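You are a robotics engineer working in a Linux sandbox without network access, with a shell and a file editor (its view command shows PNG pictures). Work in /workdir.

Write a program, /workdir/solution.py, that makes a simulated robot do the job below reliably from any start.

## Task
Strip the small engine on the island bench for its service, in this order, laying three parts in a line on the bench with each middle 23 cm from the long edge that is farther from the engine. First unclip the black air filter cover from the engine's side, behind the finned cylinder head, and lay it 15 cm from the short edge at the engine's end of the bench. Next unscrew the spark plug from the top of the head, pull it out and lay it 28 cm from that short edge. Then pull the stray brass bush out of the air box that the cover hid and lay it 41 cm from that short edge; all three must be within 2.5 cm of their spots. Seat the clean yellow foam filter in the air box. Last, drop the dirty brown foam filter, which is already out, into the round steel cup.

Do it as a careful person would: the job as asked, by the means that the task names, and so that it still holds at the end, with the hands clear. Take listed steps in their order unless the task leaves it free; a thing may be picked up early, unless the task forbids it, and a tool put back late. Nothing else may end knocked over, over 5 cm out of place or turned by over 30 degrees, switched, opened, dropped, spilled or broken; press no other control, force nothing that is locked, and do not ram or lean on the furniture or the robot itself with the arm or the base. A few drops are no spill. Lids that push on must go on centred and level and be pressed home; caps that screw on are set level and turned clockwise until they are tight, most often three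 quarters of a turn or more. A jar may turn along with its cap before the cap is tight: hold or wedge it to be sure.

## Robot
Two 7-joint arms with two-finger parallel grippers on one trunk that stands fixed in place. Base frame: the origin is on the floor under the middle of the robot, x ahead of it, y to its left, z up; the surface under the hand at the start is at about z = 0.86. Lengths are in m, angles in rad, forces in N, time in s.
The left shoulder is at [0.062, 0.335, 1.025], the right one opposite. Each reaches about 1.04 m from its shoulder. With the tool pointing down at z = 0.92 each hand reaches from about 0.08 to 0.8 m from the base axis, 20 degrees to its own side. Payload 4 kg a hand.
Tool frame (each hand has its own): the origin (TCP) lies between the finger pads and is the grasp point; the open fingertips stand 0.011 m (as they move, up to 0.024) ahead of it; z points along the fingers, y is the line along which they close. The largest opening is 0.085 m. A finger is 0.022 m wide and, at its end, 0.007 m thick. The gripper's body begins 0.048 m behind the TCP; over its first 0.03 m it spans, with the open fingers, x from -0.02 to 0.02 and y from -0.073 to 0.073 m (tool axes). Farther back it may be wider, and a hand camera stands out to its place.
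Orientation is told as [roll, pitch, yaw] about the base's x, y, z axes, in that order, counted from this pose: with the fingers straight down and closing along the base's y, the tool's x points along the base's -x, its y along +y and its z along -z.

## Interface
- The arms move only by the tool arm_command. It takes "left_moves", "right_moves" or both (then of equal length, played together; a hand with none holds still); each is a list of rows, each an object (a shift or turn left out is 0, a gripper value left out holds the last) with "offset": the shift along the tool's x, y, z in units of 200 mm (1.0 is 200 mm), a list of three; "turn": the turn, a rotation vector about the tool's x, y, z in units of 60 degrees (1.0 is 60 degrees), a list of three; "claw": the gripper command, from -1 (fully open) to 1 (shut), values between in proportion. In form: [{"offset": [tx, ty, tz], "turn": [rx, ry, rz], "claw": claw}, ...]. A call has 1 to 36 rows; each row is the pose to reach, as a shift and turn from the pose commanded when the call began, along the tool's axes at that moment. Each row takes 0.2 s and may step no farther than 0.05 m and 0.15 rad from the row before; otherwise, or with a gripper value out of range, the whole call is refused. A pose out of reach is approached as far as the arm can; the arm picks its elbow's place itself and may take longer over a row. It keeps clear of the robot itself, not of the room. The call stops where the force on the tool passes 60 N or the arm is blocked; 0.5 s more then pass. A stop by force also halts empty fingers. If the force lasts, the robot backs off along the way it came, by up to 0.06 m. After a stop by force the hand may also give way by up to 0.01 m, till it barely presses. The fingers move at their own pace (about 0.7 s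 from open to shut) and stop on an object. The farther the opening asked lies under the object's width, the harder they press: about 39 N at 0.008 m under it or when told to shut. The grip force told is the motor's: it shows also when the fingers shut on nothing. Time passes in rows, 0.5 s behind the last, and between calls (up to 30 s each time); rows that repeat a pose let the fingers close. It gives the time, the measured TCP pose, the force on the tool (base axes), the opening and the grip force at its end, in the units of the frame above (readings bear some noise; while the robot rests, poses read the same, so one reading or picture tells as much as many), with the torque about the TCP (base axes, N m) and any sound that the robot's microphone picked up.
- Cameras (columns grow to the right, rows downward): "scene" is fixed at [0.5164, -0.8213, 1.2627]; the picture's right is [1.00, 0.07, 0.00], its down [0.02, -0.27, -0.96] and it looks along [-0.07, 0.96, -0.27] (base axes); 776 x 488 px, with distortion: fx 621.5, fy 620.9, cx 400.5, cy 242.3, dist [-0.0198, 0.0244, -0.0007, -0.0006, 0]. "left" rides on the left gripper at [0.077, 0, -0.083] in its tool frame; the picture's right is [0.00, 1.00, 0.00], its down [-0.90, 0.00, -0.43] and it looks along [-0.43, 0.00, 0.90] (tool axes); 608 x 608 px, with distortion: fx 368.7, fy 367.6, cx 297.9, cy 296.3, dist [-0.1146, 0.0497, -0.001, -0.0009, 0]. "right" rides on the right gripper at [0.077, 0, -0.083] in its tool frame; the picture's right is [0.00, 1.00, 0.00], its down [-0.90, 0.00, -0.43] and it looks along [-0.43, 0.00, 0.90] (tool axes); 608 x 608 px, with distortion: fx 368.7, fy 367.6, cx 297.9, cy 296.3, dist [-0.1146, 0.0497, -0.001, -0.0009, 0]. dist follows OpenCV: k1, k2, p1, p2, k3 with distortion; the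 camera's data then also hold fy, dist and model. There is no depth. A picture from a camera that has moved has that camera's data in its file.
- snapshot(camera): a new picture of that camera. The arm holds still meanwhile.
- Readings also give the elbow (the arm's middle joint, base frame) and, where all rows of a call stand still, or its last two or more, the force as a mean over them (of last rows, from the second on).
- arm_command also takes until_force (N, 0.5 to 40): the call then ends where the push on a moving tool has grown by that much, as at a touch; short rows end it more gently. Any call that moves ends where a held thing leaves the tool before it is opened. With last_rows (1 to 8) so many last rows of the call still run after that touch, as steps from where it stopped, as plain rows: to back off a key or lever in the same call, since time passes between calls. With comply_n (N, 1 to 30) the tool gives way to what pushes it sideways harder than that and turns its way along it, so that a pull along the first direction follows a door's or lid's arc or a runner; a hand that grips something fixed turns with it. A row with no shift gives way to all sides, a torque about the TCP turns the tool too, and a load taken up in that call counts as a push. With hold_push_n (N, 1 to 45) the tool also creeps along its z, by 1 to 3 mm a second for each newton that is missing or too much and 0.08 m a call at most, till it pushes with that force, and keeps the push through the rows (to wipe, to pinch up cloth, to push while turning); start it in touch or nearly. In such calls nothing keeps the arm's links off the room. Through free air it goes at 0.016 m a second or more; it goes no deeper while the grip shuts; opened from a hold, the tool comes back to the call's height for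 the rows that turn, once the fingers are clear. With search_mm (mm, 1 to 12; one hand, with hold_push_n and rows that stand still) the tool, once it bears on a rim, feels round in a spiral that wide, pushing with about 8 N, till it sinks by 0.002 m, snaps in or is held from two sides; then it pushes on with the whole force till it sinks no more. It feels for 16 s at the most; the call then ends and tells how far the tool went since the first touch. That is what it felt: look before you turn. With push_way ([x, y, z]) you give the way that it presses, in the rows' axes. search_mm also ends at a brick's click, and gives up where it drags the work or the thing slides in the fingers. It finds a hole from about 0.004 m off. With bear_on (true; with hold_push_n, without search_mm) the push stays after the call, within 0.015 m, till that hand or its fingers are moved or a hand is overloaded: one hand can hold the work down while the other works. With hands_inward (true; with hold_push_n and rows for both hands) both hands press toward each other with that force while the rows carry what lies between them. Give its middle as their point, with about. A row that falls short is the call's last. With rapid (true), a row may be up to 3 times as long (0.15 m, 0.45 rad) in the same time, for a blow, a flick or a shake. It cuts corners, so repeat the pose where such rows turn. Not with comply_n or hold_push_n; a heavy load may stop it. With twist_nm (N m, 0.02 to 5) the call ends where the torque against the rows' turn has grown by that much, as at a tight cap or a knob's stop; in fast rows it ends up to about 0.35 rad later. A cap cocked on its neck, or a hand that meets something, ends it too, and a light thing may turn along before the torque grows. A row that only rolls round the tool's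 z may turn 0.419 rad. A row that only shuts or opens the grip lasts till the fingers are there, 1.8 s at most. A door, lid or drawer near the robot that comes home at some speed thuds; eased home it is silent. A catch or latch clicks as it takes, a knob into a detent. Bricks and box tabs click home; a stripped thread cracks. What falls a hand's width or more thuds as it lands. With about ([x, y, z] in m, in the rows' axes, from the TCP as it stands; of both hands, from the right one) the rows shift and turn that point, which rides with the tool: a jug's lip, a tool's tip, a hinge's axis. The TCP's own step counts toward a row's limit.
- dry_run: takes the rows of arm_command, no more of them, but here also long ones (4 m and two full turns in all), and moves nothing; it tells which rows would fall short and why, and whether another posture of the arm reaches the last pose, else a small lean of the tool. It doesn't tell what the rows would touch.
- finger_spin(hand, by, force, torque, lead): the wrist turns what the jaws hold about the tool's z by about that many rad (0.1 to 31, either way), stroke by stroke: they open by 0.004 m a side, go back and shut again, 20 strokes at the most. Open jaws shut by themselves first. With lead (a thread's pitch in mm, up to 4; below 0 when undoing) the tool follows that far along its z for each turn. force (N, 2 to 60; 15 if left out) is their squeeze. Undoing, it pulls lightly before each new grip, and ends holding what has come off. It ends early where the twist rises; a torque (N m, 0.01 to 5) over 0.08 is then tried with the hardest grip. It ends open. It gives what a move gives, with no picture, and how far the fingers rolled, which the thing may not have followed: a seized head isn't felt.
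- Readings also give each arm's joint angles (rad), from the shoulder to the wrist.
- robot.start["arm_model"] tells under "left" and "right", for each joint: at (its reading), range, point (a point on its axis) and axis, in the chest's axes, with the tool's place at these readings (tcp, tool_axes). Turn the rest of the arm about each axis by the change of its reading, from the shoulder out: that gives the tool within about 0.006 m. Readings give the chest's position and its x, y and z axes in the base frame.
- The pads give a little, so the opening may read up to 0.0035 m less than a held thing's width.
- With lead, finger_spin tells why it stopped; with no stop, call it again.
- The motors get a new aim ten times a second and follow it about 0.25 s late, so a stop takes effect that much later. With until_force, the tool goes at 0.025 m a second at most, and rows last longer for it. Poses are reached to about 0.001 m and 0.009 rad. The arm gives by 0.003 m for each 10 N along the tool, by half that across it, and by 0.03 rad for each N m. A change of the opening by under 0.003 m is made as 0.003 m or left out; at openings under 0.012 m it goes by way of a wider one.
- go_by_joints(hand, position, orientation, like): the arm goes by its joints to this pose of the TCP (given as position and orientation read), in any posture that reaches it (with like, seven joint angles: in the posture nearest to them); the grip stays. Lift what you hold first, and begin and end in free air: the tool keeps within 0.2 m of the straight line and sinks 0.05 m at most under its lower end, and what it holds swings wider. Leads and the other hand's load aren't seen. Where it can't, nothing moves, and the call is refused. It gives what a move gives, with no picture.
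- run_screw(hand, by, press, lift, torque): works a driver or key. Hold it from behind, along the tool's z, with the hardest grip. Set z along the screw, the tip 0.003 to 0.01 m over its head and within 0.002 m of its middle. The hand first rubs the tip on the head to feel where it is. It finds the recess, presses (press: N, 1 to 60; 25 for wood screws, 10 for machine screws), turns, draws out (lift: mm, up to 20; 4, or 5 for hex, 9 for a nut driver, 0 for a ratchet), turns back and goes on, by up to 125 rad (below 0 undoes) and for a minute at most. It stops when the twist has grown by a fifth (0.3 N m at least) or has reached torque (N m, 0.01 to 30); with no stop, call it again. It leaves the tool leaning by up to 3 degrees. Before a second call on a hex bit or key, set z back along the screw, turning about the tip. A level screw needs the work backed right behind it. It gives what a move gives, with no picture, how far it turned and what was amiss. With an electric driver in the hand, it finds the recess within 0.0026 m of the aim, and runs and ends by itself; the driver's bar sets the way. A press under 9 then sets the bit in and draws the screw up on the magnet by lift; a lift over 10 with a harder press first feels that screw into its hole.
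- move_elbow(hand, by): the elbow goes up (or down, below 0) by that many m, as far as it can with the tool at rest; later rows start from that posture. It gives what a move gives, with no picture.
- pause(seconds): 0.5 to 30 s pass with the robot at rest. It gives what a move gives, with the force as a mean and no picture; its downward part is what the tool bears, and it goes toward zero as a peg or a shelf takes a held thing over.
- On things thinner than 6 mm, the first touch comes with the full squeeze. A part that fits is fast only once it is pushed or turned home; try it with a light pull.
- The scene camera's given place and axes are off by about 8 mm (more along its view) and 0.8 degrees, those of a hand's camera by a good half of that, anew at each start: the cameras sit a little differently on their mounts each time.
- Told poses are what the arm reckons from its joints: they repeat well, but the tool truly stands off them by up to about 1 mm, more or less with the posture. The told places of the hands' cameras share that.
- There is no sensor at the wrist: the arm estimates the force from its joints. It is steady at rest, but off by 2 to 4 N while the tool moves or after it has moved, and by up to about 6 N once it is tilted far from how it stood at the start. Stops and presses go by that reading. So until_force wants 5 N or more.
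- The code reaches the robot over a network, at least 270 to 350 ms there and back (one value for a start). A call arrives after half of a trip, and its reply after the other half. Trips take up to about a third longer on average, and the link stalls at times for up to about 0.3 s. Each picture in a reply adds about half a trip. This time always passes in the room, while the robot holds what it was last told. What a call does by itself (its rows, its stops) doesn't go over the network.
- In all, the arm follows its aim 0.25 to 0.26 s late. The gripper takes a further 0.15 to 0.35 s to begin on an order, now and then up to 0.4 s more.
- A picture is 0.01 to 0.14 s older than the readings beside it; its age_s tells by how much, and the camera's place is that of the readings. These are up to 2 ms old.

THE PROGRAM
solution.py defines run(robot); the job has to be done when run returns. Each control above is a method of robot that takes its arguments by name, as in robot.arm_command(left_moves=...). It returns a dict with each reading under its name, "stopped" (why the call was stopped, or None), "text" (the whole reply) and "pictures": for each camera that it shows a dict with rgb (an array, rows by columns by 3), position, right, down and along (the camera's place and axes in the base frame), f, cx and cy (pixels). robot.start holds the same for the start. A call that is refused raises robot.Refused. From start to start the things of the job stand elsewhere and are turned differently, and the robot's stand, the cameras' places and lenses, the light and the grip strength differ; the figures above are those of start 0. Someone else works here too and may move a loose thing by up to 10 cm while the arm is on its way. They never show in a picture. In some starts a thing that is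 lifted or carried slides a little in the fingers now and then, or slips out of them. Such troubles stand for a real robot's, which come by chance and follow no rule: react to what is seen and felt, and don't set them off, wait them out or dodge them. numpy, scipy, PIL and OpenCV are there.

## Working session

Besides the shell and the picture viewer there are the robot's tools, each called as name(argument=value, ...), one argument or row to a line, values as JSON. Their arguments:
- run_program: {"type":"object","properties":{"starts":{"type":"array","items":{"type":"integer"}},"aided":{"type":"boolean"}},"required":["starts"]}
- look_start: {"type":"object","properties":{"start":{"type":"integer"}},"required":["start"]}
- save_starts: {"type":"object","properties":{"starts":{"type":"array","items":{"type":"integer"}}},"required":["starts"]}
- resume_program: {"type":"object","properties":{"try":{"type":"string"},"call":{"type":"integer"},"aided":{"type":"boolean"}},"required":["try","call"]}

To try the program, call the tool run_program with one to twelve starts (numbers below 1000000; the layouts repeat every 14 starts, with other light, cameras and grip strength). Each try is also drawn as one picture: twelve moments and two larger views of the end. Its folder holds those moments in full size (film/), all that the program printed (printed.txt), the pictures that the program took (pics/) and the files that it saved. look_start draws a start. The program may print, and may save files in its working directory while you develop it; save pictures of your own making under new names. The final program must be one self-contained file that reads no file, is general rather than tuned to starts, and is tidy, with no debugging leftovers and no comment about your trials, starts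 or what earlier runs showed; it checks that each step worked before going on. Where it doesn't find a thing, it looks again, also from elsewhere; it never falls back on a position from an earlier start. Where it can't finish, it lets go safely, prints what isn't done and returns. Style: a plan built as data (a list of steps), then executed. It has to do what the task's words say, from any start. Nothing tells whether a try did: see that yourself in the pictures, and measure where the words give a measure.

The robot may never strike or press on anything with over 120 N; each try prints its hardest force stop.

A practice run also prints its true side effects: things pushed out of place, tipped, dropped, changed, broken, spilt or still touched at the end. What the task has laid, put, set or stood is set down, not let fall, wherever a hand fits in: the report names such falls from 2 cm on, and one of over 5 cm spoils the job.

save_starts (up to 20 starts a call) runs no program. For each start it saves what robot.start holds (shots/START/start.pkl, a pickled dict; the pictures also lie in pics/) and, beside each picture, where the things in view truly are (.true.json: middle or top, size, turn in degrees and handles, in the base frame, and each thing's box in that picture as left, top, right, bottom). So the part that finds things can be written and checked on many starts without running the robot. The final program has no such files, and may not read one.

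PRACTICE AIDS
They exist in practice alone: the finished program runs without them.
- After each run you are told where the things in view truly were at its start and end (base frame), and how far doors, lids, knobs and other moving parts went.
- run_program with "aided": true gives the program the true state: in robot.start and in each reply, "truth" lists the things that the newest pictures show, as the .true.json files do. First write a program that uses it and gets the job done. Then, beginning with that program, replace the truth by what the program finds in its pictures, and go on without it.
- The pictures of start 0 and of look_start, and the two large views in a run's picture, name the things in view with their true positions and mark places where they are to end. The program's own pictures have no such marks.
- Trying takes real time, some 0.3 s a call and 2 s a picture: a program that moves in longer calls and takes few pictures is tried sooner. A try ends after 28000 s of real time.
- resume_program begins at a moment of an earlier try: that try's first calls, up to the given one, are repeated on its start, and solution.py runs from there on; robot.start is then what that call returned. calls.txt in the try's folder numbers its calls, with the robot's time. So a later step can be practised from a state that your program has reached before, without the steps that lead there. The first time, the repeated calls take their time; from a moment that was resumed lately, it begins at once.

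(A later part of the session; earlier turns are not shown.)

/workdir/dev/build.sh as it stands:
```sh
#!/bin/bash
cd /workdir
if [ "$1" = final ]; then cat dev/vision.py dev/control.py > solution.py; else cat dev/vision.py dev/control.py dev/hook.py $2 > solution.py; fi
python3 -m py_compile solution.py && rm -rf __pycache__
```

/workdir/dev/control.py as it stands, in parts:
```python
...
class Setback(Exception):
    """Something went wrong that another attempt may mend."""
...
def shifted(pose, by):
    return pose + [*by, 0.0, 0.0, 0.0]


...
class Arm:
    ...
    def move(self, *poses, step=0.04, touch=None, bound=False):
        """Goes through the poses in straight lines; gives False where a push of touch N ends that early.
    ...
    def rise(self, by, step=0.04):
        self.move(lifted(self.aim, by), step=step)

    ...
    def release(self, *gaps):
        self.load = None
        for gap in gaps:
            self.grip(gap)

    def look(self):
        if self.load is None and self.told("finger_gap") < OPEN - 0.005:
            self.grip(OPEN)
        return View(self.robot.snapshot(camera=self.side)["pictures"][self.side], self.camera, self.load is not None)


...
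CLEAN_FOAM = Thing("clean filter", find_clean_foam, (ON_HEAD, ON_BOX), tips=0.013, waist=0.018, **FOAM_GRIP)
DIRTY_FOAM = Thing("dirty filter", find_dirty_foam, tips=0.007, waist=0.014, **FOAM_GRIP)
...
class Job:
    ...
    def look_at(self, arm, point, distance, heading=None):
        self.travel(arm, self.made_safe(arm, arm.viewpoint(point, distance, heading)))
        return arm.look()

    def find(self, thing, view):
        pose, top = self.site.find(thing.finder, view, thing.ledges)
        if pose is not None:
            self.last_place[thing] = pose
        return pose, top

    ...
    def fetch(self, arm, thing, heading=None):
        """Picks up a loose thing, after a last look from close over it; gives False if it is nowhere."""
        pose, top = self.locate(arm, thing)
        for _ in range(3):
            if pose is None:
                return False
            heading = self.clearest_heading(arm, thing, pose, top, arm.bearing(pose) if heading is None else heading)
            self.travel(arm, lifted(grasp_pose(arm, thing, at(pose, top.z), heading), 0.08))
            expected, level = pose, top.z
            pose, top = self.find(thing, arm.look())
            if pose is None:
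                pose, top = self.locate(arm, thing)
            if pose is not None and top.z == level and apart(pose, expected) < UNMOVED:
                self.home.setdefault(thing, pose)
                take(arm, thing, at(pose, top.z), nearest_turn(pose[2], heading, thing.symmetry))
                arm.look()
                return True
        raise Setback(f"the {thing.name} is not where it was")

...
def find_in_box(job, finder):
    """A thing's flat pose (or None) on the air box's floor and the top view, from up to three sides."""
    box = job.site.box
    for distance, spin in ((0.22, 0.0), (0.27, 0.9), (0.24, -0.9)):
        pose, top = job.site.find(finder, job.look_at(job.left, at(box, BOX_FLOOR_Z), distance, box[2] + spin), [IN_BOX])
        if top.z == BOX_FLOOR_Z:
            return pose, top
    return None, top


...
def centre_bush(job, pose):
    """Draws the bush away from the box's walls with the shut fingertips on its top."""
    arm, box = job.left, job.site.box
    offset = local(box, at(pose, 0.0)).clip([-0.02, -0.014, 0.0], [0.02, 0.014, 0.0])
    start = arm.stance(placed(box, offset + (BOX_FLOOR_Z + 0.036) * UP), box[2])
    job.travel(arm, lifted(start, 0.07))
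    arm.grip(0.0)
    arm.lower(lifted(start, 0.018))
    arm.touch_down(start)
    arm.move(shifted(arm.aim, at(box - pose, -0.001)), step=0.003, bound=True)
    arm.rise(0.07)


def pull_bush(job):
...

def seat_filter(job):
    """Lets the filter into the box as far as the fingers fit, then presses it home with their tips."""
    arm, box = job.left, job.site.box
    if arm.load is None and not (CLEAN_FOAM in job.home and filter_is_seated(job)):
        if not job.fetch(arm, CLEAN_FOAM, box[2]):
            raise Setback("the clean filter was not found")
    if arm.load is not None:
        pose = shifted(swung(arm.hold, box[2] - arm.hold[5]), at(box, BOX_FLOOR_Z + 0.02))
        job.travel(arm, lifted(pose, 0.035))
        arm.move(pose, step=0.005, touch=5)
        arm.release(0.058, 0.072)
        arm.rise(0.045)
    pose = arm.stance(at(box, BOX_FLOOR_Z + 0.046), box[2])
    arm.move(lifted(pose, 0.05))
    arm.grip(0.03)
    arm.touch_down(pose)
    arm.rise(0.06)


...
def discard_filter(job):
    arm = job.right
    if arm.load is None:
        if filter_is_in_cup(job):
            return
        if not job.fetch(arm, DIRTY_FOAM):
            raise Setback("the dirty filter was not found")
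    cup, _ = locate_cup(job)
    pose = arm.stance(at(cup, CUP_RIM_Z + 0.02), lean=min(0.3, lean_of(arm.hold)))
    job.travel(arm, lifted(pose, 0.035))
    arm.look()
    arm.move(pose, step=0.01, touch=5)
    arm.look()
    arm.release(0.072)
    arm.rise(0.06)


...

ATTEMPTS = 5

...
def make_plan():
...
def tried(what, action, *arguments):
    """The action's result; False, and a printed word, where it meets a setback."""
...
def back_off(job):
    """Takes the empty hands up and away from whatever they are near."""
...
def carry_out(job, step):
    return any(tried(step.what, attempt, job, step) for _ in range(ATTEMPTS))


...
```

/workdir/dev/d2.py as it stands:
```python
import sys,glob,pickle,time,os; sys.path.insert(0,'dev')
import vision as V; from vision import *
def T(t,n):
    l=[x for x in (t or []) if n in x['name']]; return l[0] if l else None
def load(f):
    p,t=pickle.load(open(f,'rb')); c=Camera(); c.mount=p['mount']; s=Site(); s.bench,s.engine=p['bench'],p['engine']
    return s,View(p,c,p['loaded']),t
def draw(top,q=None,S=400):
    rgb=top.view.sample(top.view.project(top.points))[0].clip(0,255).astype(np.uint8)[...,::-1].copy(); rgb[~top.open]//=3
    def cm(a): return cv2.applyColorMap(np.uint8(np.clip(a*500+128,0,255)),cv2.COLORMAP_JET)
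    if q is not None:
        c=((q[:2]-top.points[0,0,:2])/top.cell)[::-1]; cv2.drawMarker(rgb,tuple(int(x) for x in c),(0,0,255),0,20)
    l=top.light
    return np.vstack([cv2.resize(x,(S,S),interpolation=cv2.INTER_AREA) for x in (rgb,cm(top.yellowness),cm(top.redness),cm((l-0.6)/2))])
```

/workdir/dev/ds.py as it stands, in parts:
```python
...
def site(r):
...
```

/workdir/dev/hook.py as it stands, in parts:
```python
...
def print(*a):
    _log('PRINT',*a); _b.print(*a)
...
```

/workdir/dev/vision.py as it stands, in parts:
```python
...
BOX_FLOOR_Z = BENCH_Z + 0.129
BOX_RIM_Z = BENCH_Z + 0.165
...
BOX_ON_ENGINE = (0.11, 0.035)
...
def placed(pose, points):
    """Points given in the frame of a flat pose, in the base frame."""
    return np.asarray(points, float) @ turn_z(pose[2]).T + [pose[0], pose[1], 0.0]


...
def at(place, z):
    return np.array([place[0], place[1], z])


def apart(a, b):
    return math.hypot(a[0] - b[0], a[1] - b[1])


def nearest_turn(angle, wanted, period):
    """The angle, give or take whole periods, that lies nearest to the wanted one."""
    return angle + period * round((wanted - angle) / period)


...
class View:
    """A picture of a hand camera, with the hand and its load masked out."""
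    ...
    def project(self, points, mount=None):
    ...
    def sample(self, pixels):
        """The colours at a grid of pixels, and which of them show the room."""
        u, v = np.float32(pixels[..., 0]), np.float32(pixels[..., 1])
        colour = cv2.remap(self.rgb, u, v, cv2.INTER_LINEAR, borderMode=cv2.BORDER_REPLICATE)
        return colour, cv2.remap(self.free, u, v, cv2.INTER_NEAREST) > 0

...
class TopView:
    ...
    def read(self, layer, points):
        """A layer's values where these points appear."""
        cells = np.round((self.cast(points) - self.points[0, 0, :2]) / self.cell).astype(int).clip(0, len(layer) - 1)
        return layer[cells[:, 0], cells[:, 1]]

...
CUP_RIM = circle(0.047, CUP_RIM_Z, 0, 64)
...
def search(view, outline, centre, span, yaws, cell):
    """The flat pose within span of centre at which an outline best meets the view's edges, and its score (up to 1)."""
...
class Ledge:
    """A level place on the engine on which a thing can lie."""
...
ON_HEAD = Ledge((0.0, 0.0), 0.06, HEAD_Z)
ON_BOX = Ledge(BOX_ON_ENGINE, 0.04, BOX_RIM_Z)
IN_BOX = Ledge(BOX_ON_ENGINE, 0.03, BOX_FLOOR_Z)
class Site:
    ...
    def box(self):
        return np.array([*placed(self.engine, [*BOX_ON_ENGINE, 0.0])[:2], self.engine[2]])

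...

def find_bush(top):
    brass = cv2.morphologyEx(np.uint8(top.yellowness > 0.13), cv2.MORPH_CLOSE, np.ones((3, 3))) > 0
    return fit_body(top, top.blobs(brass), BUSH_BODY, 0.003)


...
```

View /workdir/z.png

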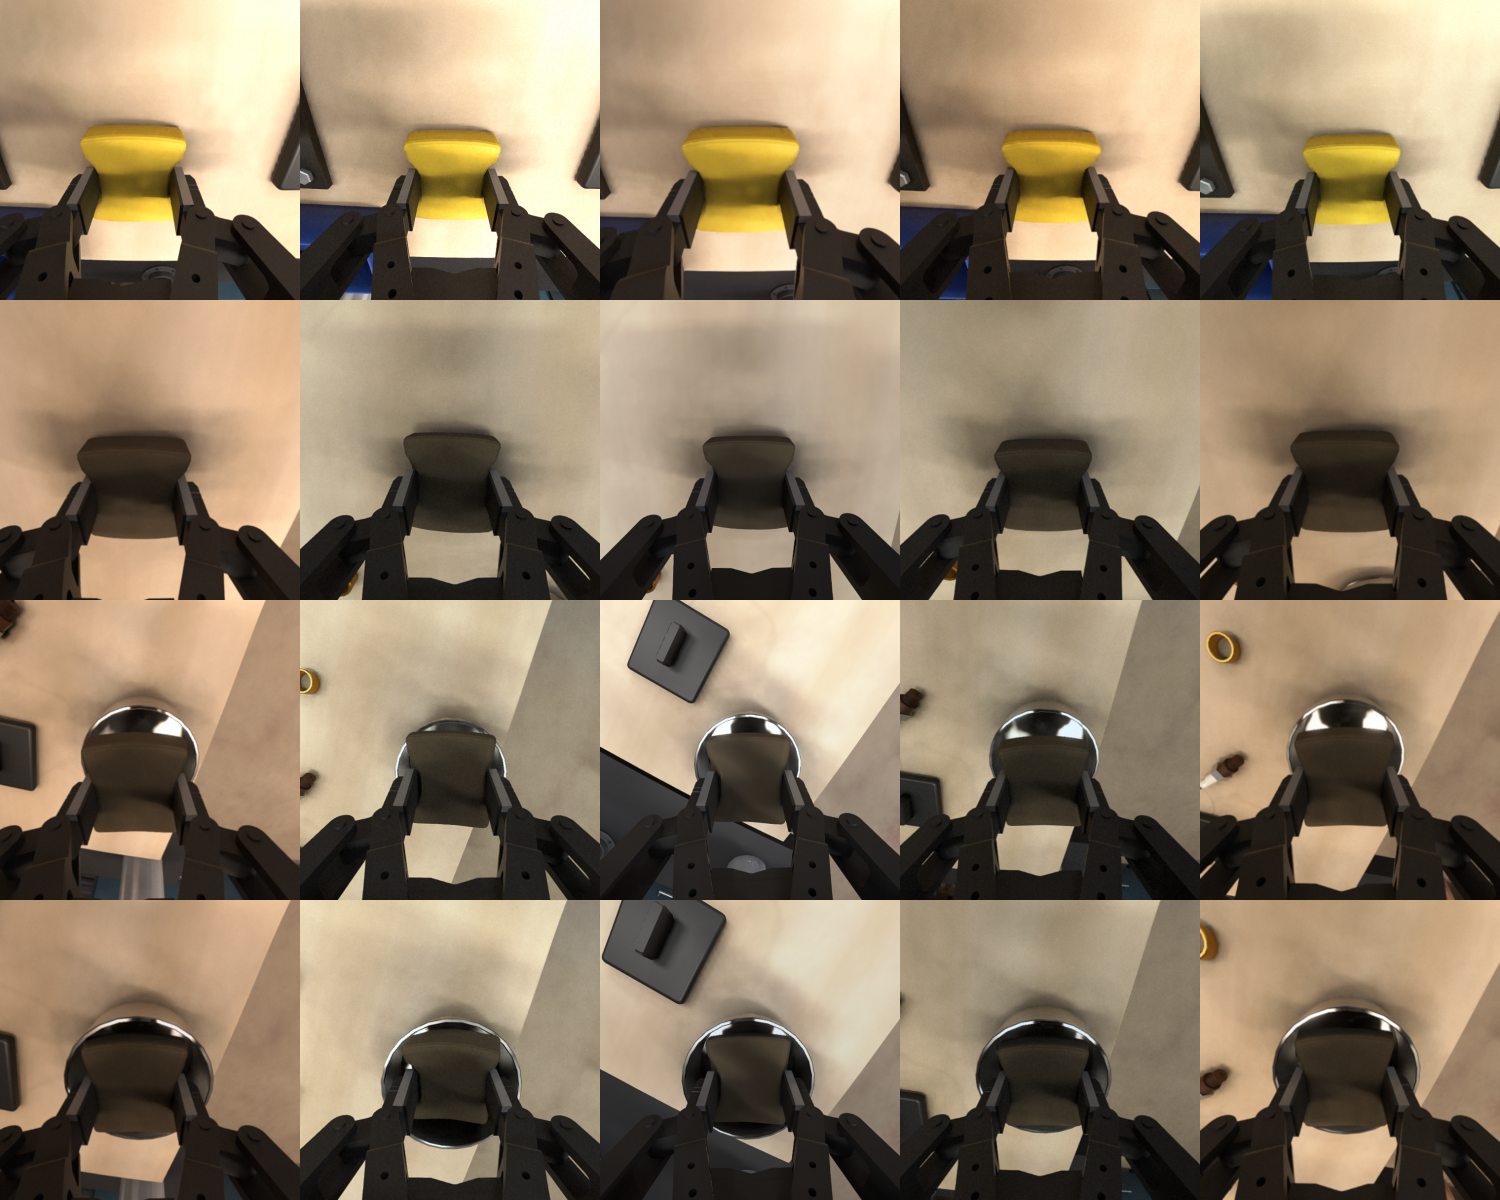

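```bash
cd /workdir && cat > /tmp/t.py <<'E'
import sys; sys.path.insert(0,'dev')
from d2 import *
def overhang(view,pose,z):
    ahead=np.arange(0.01,0.07,0.001)
    colour,_=view.sample(view.project(placed(pose,[[(x,y,z) for x in ahead] for y in (-0.01,0,0.01)])))
    st=np.linalg.norm(np.gradient(np.log(colour.mean(0)+10),axis=0),axis=1)
    k=st.argmax(); o=st.copy(); o[max(0,k-3):k+4]=0
    return round(ahead[k],4),round(float(st[k]),2),round(float(o.max()),2)
for f in sorted(glob.glob('runs/01[12]*/*.pkl')):
    p,t=pickle.load(open(f,'rb'))
    if not p['loaded']: continue
    s,v,t=load(f); h=p['tcp']
    if p['who'].endswith('fetch/look') and 'strip' not in p['who']:
        o=T(t,'new foam' if 'seat' in p['who'] else 'dirty'); c=o['centre']
        print(f[5:-4],p['who'][-24:],overhang(v,(c[0],c[1],h[5]),0.86))
    if p['who'].endswith('discard_filter/look'):
        c=np.array(T(t,'parts cup')['centre']); v=View(p,v.camera)
        q,sc=search(v,CUP_RIM,c,0.004,[0.],0.001)
        print('   ',f[5:-4],round(h[2],3),round(apart(q,c),4),round(sc,2),[round(search(v,CUP_RIM,c+d,0.004,[0.],0.001)[1],2) for d in ([.015,0,0],[-.015,0,0],[0,.015,0],[0,-.015,0],[.05,.05,0])])
E
python3 /tmp/t.py
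```

```text
011_start120/104_l seat_filter/fetch/look (np.float64(0.033), 0.32, 0.23)
011_start120/132_r iscard_filter/fetch/look (np.float64(0.031), 0.35, 0.18)
    011_start120/136_r 0.965 0.0045 0.42 [np.float32(0.21), np.float32(0.12), np.float32(0.14), np.float32(0.03), np.float32(0.03)]
    011_start120/138_r 0.93 0.005 0.27 [np.float32(0.12), np.float32(0.16), np.float32(0.2), np.float32(0.12), np.float32(-0.01)]
011_start121/118_l seat_filter/fetch/look (np.float64(0.032), 0.32, 0.3)
011_start121/146_r iscard_filter/fetch/look (np.float64(0.033), 0.41, 0.15)
    011_start121/150_r 0.965 0.0032 0.29 [np.float32(0.17), np.float32(0.12), np.float32(0.13), np.float32(0.19), np.float32(-0.0)]
    011_start121/152_r 0.93 0.0 0.35 [np.float32(0.16), np.float32(0.09), np.float32(0.16), np.float32(0.22), np.float32(0.05)]
011_start123/103_l seat_filter/fetch/look (np.float64(0.033), 0.33, 0.32)
011_start123/131_r iscard_filter/fetch/look (np.float64(0.031), 0.38, 0.17)
    011_start123/135_r 0.965 0.0022 0.29 [np.float32(0.13), np.float32(0.18), np.float32(0.06), np.float32(0.12), np.float32(0.05)]
    011_start123/137_r 0.93 0.003 0.38 [np.float32(0.17), np.float32(0.18), np.float32(0.13), np.float32(0.23), np.float32(0.0)]
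011_start124/104_l seat_filter/fetch/look (np.float64(0.033), 0.3, 0.27)
011_start124/132_r iscard_filter/fetch/look (np.float64(0.033), 0.37, 0.2)
    011_start124/136_r 0.964 0.003 0.4 [np.float32(0.25), np.float32(0.12), np.float32(0.06), np.float32(0.06), np.float32(-0.0)]
    011_start124/138_r 0.93 0.0014 0.39 [np.float32(0.15), np.float32(0.11), np.float32(0.18), np.float32(0.16), np.float32(-0.01)]
011_start125/104_l seat_filter/fetch/look (np.float64(0.032), 0.31, 0.3)
011_start125/132_r iscard_filter/fetch/look (np.float64(0.033), 0.37, 0.2)
    011_start125/136_r 0.965 0.0032 0.33 [np.float32(0.22), np.float32(0.11), np.float32(0.1), np.float32(0.03), np.float32(0.04)]
    011_start125/138_r 0.93 0.0014 0.43 [np.float32(0.16), np.float32(0.11), np.float32(0.2), np.float32(0.11), np.float32(-0.01)]
012_start122/107_l seat_filter/fetch/look (np.float64(0.034), 0.3, 0.24)
012_start122/135_r iscard_filter/fetch/look (np.float64(0.033), 0.32, 0.2)
    012_start122/139_r 0.964 0.0032 0.34 [np.float32(0.2), np.float32(0.09), np.float32(0.03), np.float32(0.08), np.float32(0.06)]
    012_start122/141_r 0.93 0.0014 0.42 [np.float32(0.18), np.float32(0.16), np.float32(0.15), np.float32(0.17), np.float32(-0.01)]
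012_start126/108_l seat_filter/fetch/look (np.float64(0.034), 0.35, 0.32)
012_start126/140_r iscard_filter/fetch/look (np.float64(0.036), 0.39, 0.22)
    012_start126/144_r 0.965 0.003 0.24 [np.float32(0.2), np.float32(0.18), np.float32(0.07), np.float32(0.09), np.float32(0.02)]
    012_start126/146_r 0.93 0.0041 0.31 [np.float32(0.23), np.float32(0.19), np.float32(0.14), np.float32(0.15), np.float32(0.04)]
```

```bash
cd /workdir && python3 - <<'E'
p='dev/control.py'; s=open(p).read()
def rep(a,b):
    global s
    assert s.count(a)==1,(s.count(a),a); s=s.replace(a,b)
rep('''nearest_turn(pose[2], heading, thing.symmetry))
                arm.look()
''','''nearest_turn(pose[2], heading, thing.symmetry))
''')
rep('''    arm.look()
    arm.move(pose, step=0.01, touch=5)
    arm.look()
''','''    if not shows_cup(arm.look(), cup):
        raise Setback("the steel cup is no longer under the hand")
    arm.move(pose, step=0.01, touch=5)
''')
rep('''def seat_filter(job):''','''def fetch_filter(job, arm, foam, heading=None):
    """Picks up a filter, and a second time if it sits off the middle of the fingers."""
    found = job.fetch(arm, foam, heading)
    if found and abs(foam_offset(arm.look(), arm.aim[:3] - arm.hold[:3], arm.aim[5])) > 0.006:
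        arm.release(foam.opening)
        arm.rise(0.06)
        found = job.fetch(arm, foam, heading)
    if not found:
        raise Setback(f"the {foam.name} was not found")


def seat_filter(job):''')
rep('''        if not job.fetch(arm, CLEAN_FOAM, box[2]):
            raise Setback("the clean filter was not found")
''','''        fetch_filter(job, arm, CLEAN_FOAM, box[2])
''')
rep('''        if not job.fetch(arm, DIRTY_FOAM):
            raise Setback("the dirty filter was not found")
''','''        fetch_filter(job, arm, DIRTY_FOAM)
''')
rep('''        pose, top = job.site.find(finder, job.look_at(job.left, at(box, BOX_FLOOR_Z), distance, box[2] + spin), [IN_BOX])
''','''        view = job.look_at(job.left, at(box, BOX_FLOOR_Z), distance, box[2] + spin)
        pose, top = job.site.find(finder, view, [IN_BOX])
''')
rep("ATTEMPTS = 5","ATTEMPTS = 6")
open(p,'w').write(s)
p='dev/vision.py'; s=open(p).read()
rep("ON_BOX = Ledge(BOX_ON_ENGINE, 0.04, BOX_RIM_Z)","ON_BOX = Ledge(BOX_ON_ENGINE, 0.04, BOX_RIM_Z - 0.008)  # what lies on the rim sags into the box")
rep('''def find_bush(top):''','''def foam_offset(view, foot, heading):
    """How far a gripped foam sits ahead of foot: its front edge is where the picture turns most sharply bluer."""
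    offsets = np.arange(-0.023, 0.037, 0.001)
    strip = [[(0.033 + x, y, foot[2]) for x in offsets] for y in (-0.01, 0.0, 0.01)]
    colour, _ = view.sample(view.project(placed((foot[0], foot[1], heading), strip)))
    return offsets[np.gradient(np.log(colour[..., 2].mean(0) + 10)).argmax()]


def find_bush(top):''')
s+='''

def shows_cup(view, cup):
    """Whether the cup's rim shows round the load, where it is expected."""
    return search(View(view.picture, view.camera), CUP_RIM, cup, 0.004, [0.0], 0.001)[1] > 0.12
'''
open(p,'w').write(s)
E
cat > /tmp/t.py <<'E'
import sys; sys.path.insert(0,'dev')
from d2 import *
o_=[]
for f in sorted(glob.glob('runs/01[12]*/*.pkl')):
    p,t=pickle.load(open(f,'rb'))
    if not p['loaded']: continue
    s,v,t=load(f); h=p['tcp']
    if p['who'].endswith('fetch/look') and 'strip' not in p['who']:
        o=T(t,'new foam' if 'seat' in p['who'] else 'dirty'); c=np.array(o['centre'][:2]+[0.86]); d=np.array([np.cos(h[5]),np.sin(h[5]),0])
        print([round(float(foam_offset(v,c-d*k,h[5])),3) for k in (0,-0.02,0.03)],end=' ')
E
python3 /tmp/t.py
cat > /tmp/extra.py <<'E'

def _run(robot):
    job=Job(robot); plan=make_plan(); carry_out(job,plan[0]); arm,box=job.left,job.site.box
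    def tr():
        o=arm.robot.r.snapshot(camera='left'); arm.robot.n+=1
        return [(np.round(np.subtract(x['centre'],at(box,0)),3).tolist(),x.get('tilt')) for x in o.get('truth',[]) if 'bush' in x['name']]
    _cb=centre_bush
    def cb(job,pose):
        a=tr(); _cb(job,pose); print(' centre',a,np.round(pose[:2]-box[:2],3),'->',tr())
    globals()['centre_bush']=cb
    for dx,dy,dz in ((0.017,0,0.004),(0,0.014,0.04),(-0.018,-0.014,0.04),(0.018,0.012,0.04),(-0.02,0,0.004)):
        ok=False
        for k in range(3):
            if tried('pull',lambda: (back_off(job),pull_bush(job),True)[2]): ok=True; break
        print('pulled',ok)
        if not ok: break
        arm.move(shifted(arm.hold,at(box,BOX_FLOOR_Z+0.05)+[dx,dy,0])); arm.move(shifted(arm.hold,at(box,BOX_FLOOR_Z+dz)+[dx,dy,0]),step=0.01,touch=6)
        arm.release(0.032); arm.rise(0.07)
    print(carry_out(job,plan[3]))
E
dev/build.sh dev /tmp/extra.py
```

```text
[0.0, -0.02, 0.03] [-0.002, -0.023, 0.028] [-0.001, -0.021, 0.029] [0.0, -0.02, 0.03] [0.0, -0.02, 0.03] [-0.002, -0.022, 0.028] [0.001, -0.019, 0.031] [0.0, -0.02, 0.03] [-0.001, -0.021, 0.029] [0.0, -0.02, 0.03] [0.001, -0.019, 0.031] [0.0, -0.02, 0.03] [0.001, -0.019, 0.031] [0.003, -0.017, 0.033] 
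```

resume_program(
  try="012_start122",
  call=80,
  aided=true,
)

```text
start 122: the program ran to its end; ended at 643 s after 280 calls; force stops 0; side effects: none; picture: runs/013_start122/film.png
truly, at the start (base frame, m): air filter cover middle [0.53, 0.355, 1.036], turned 0.0 degrees; island bench top top [1.0, 0.12, 0.86], turned 0.0 degrees; sooty spark plug middle [0.42, 0.32, 1.067], turned 0.0 degrees; new foam air filter middle [0.32, 0.1, 0.872]; engine air box top [0.53, 0.355, 0.989], turned 0.0 degrees; dirty foam air filter middle [0.72, -0.15, 0.872]; steel parts cup middle [0.335, -0.174, 0.885], turned -125.0 degrees; back left head bolt middle [0.376, 0.364, 1.051], turned to 240.0 degrees (shut 0.0, open 240.0); back right head bolt middle [0.464, 0.364, 1.051], turned to 240.0 degrees (shut 0.0, open 240.0); front left head bolt middle [0.376, 0.276, 1.051], turned to 150.0 degrees (shut 0.0, open 240.0); front right head bolt middle [0.464, 0.276, 1.051], turned to 150.0 degrees (shut 0.0, open 240.0); engine flywheel middle [0.328, 0.32, 0.937], turned to 0.0 degrees (shut 0.0, open 360.0)
truly, at the end (base frame, m): air filter cover middle [0.351, -0.048, 0.876], turned 0.0 degrees; sooty spark plug middle [0.477, -0.045, 0.87], turned 171.0 degrees; bronze bush middle [0.611, -0.05, 0.866], turned 132.0 degrees; new foam air filter middle [0.32, 0.1, 0.872]; engine air box top [0.53, 0.355, 0.989], turned 0.0 degrees; dirty foam air filter middle [0.72, -0.15, 0.872]; steel parts cup middle [0.335, -0.174, 0.885], turned -125.0 degrees; combination wrench middle [0.571, 0.09, 0.864], turned 0.0 degrees; combination wrench middle [0.579, 0.145, 0.865], turned 180.0 degrees; oil filler cap middle [0.508, 0.265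, 0.991], turned 0.0 degrees; hex bar with a burr middle [0.83, 0.01, 0.865], turned 180.0 degrees; grease gun lever middle [0.805, 0.162, 0.876], turned to -0.0 degrees (shut 0.0, open 14.0); long rusty bolt middle [0.834, 0.065, 0.868], turned 180.0 degrees; short rusty bolt middle [0.833, 0.1, 0.868], turned 180.0 degrees; grease gun middle [0.855, 0.216, 0.884], turned 0.0 degrees; engine flywheel middle [0.328, 0.32, 0.937], turned to 0.0 degrees (shut 0.0, open 360.0)
truly, parts that move: back left head bolt turns from 0 (shut) to 240 (open) degrees: 240 at the start, 240 to 240 on the way, 240 at the end; back right head bolt turns from 0 (shut) to 240 (open) degrees: 240 at the start, 240 to 240 on the way, 240 at the end; front left head bolt turns from 0 (shut) to 240 (open) degrees: 150 at the start, 150 to 150 on the way, 150 at the end; front right head bolt turns from 0 (shut) to 240 (open) degrees: 150 at the start, 150 to 150 on the way, 150 at the end; engine flywheel turns from 0 (shut) to 360 (open) degrees: 0 at the start, 0 to 0 on the way, 0 at the end; front left wheel nut turns from 0 (shut) to 240 (open) degrees: 150 at the start, 150 to 150 on the way, 150 at the end; back left wheel nut turns from 0 (shut) to 240 (open) degrees: 240 at the start, 240 to 240 on the way, 240 at the end; front right wheel nut turns from 0 (shut) to 240 (open) degrees: 240 at the start, 240 to 240 on the way, 240 at the end
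pulled True
 centre [([0.014, 0.002, 0.995], 0)] [0.016 0.002] -> [([0.009, 0.001, 0.995], 0)]
pulled True
 centre [([0.0, 0.007, 0.995], 0)] [0.002 0.007] -> [([-0.001, 0.003, 0.995], 0)]
pulled True
 centre [([-0.02, -0.014, 0.995], 0)] [-0.018 -0.014] -> [([-0.009, -0.006, 0.995], 0)]
 centre [([-0.009, -0.006, 0.995], 0)] [-0.007 -0.006] -> [([-0.006, -0.003, 0.995], 0)]
pulled True
 centre [([0.023, 0.015, 0.995], 0)] [0.025 0.015] -> [([0.019, 0.013, 0.995], 0)]
 centre [([0.019, 0.013, 0.995], 0)] [0.021 0.013] -> [([0.013, 0.005, 0.995], 0)]
 centre [([0.013, 0.005, 0.995], 0)] [0.015 0.006] -> [([0.004, 0.001, 0.995], 0)]
pull: the bush lies too near to the air box's wall
pulled True
 centre [([-0.022, -0.0, 0.995], 0)] [-0.021  0.   ] -> [([-0.019, -0.0, 0.995], 0)]
 centre [([-0.019, -0.0, 0.995], 0)] [-0.017  0.001] -> [([-0.015, 0.001, 0.995], 0)]
 centre [([-0.015, 0.001, 0.995], 0)] [-0.013  0.001] -> [([-0.012, 0.001, 0.995], 0)]
pull out the brass bush and lay it on its spot: the bush lies too near to the air box's wall
True
```

```bash
cd /workdir && python3 - <<'E'
p='dev/control.py'; s=open(p).read()
def rep(a,b):
    global s
    assert s.count(a)==1,(s.count(a),a); s=s.replace(a,b)
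rep("arm.move(shifted(arm.aim, at(box - pose, -0.001)), step=0.003, bound=True)","arm.move(shifted(arm.aim, at(1.5 * (box - pose), -0.001)), step=0.003, bound=True)")
rep('''"""Draws the bush away from the box's walls with the shut fingertips on its top."""''','''"""Draws the bush away from the box's walls with the shut fingertips on its top, allowing for their sliding."""''')
open(p,'w').write(s)
E
dev/build.sh; cat > dev/score.py <<'E'
import sys,glob,re,numpy as np
for d in sorted(sum([glob.glob(p) for p in sys.argv[1].split(',')],[])):
    print(d, open(d+'/printed.txt').read().strip().replace('\n',' | ')[:300])
E
ls runs/012_start122 | grep -v pkl
```

```text
calls.txt
film
film.png
log.txt
pics
printed.txt
solution.py
```

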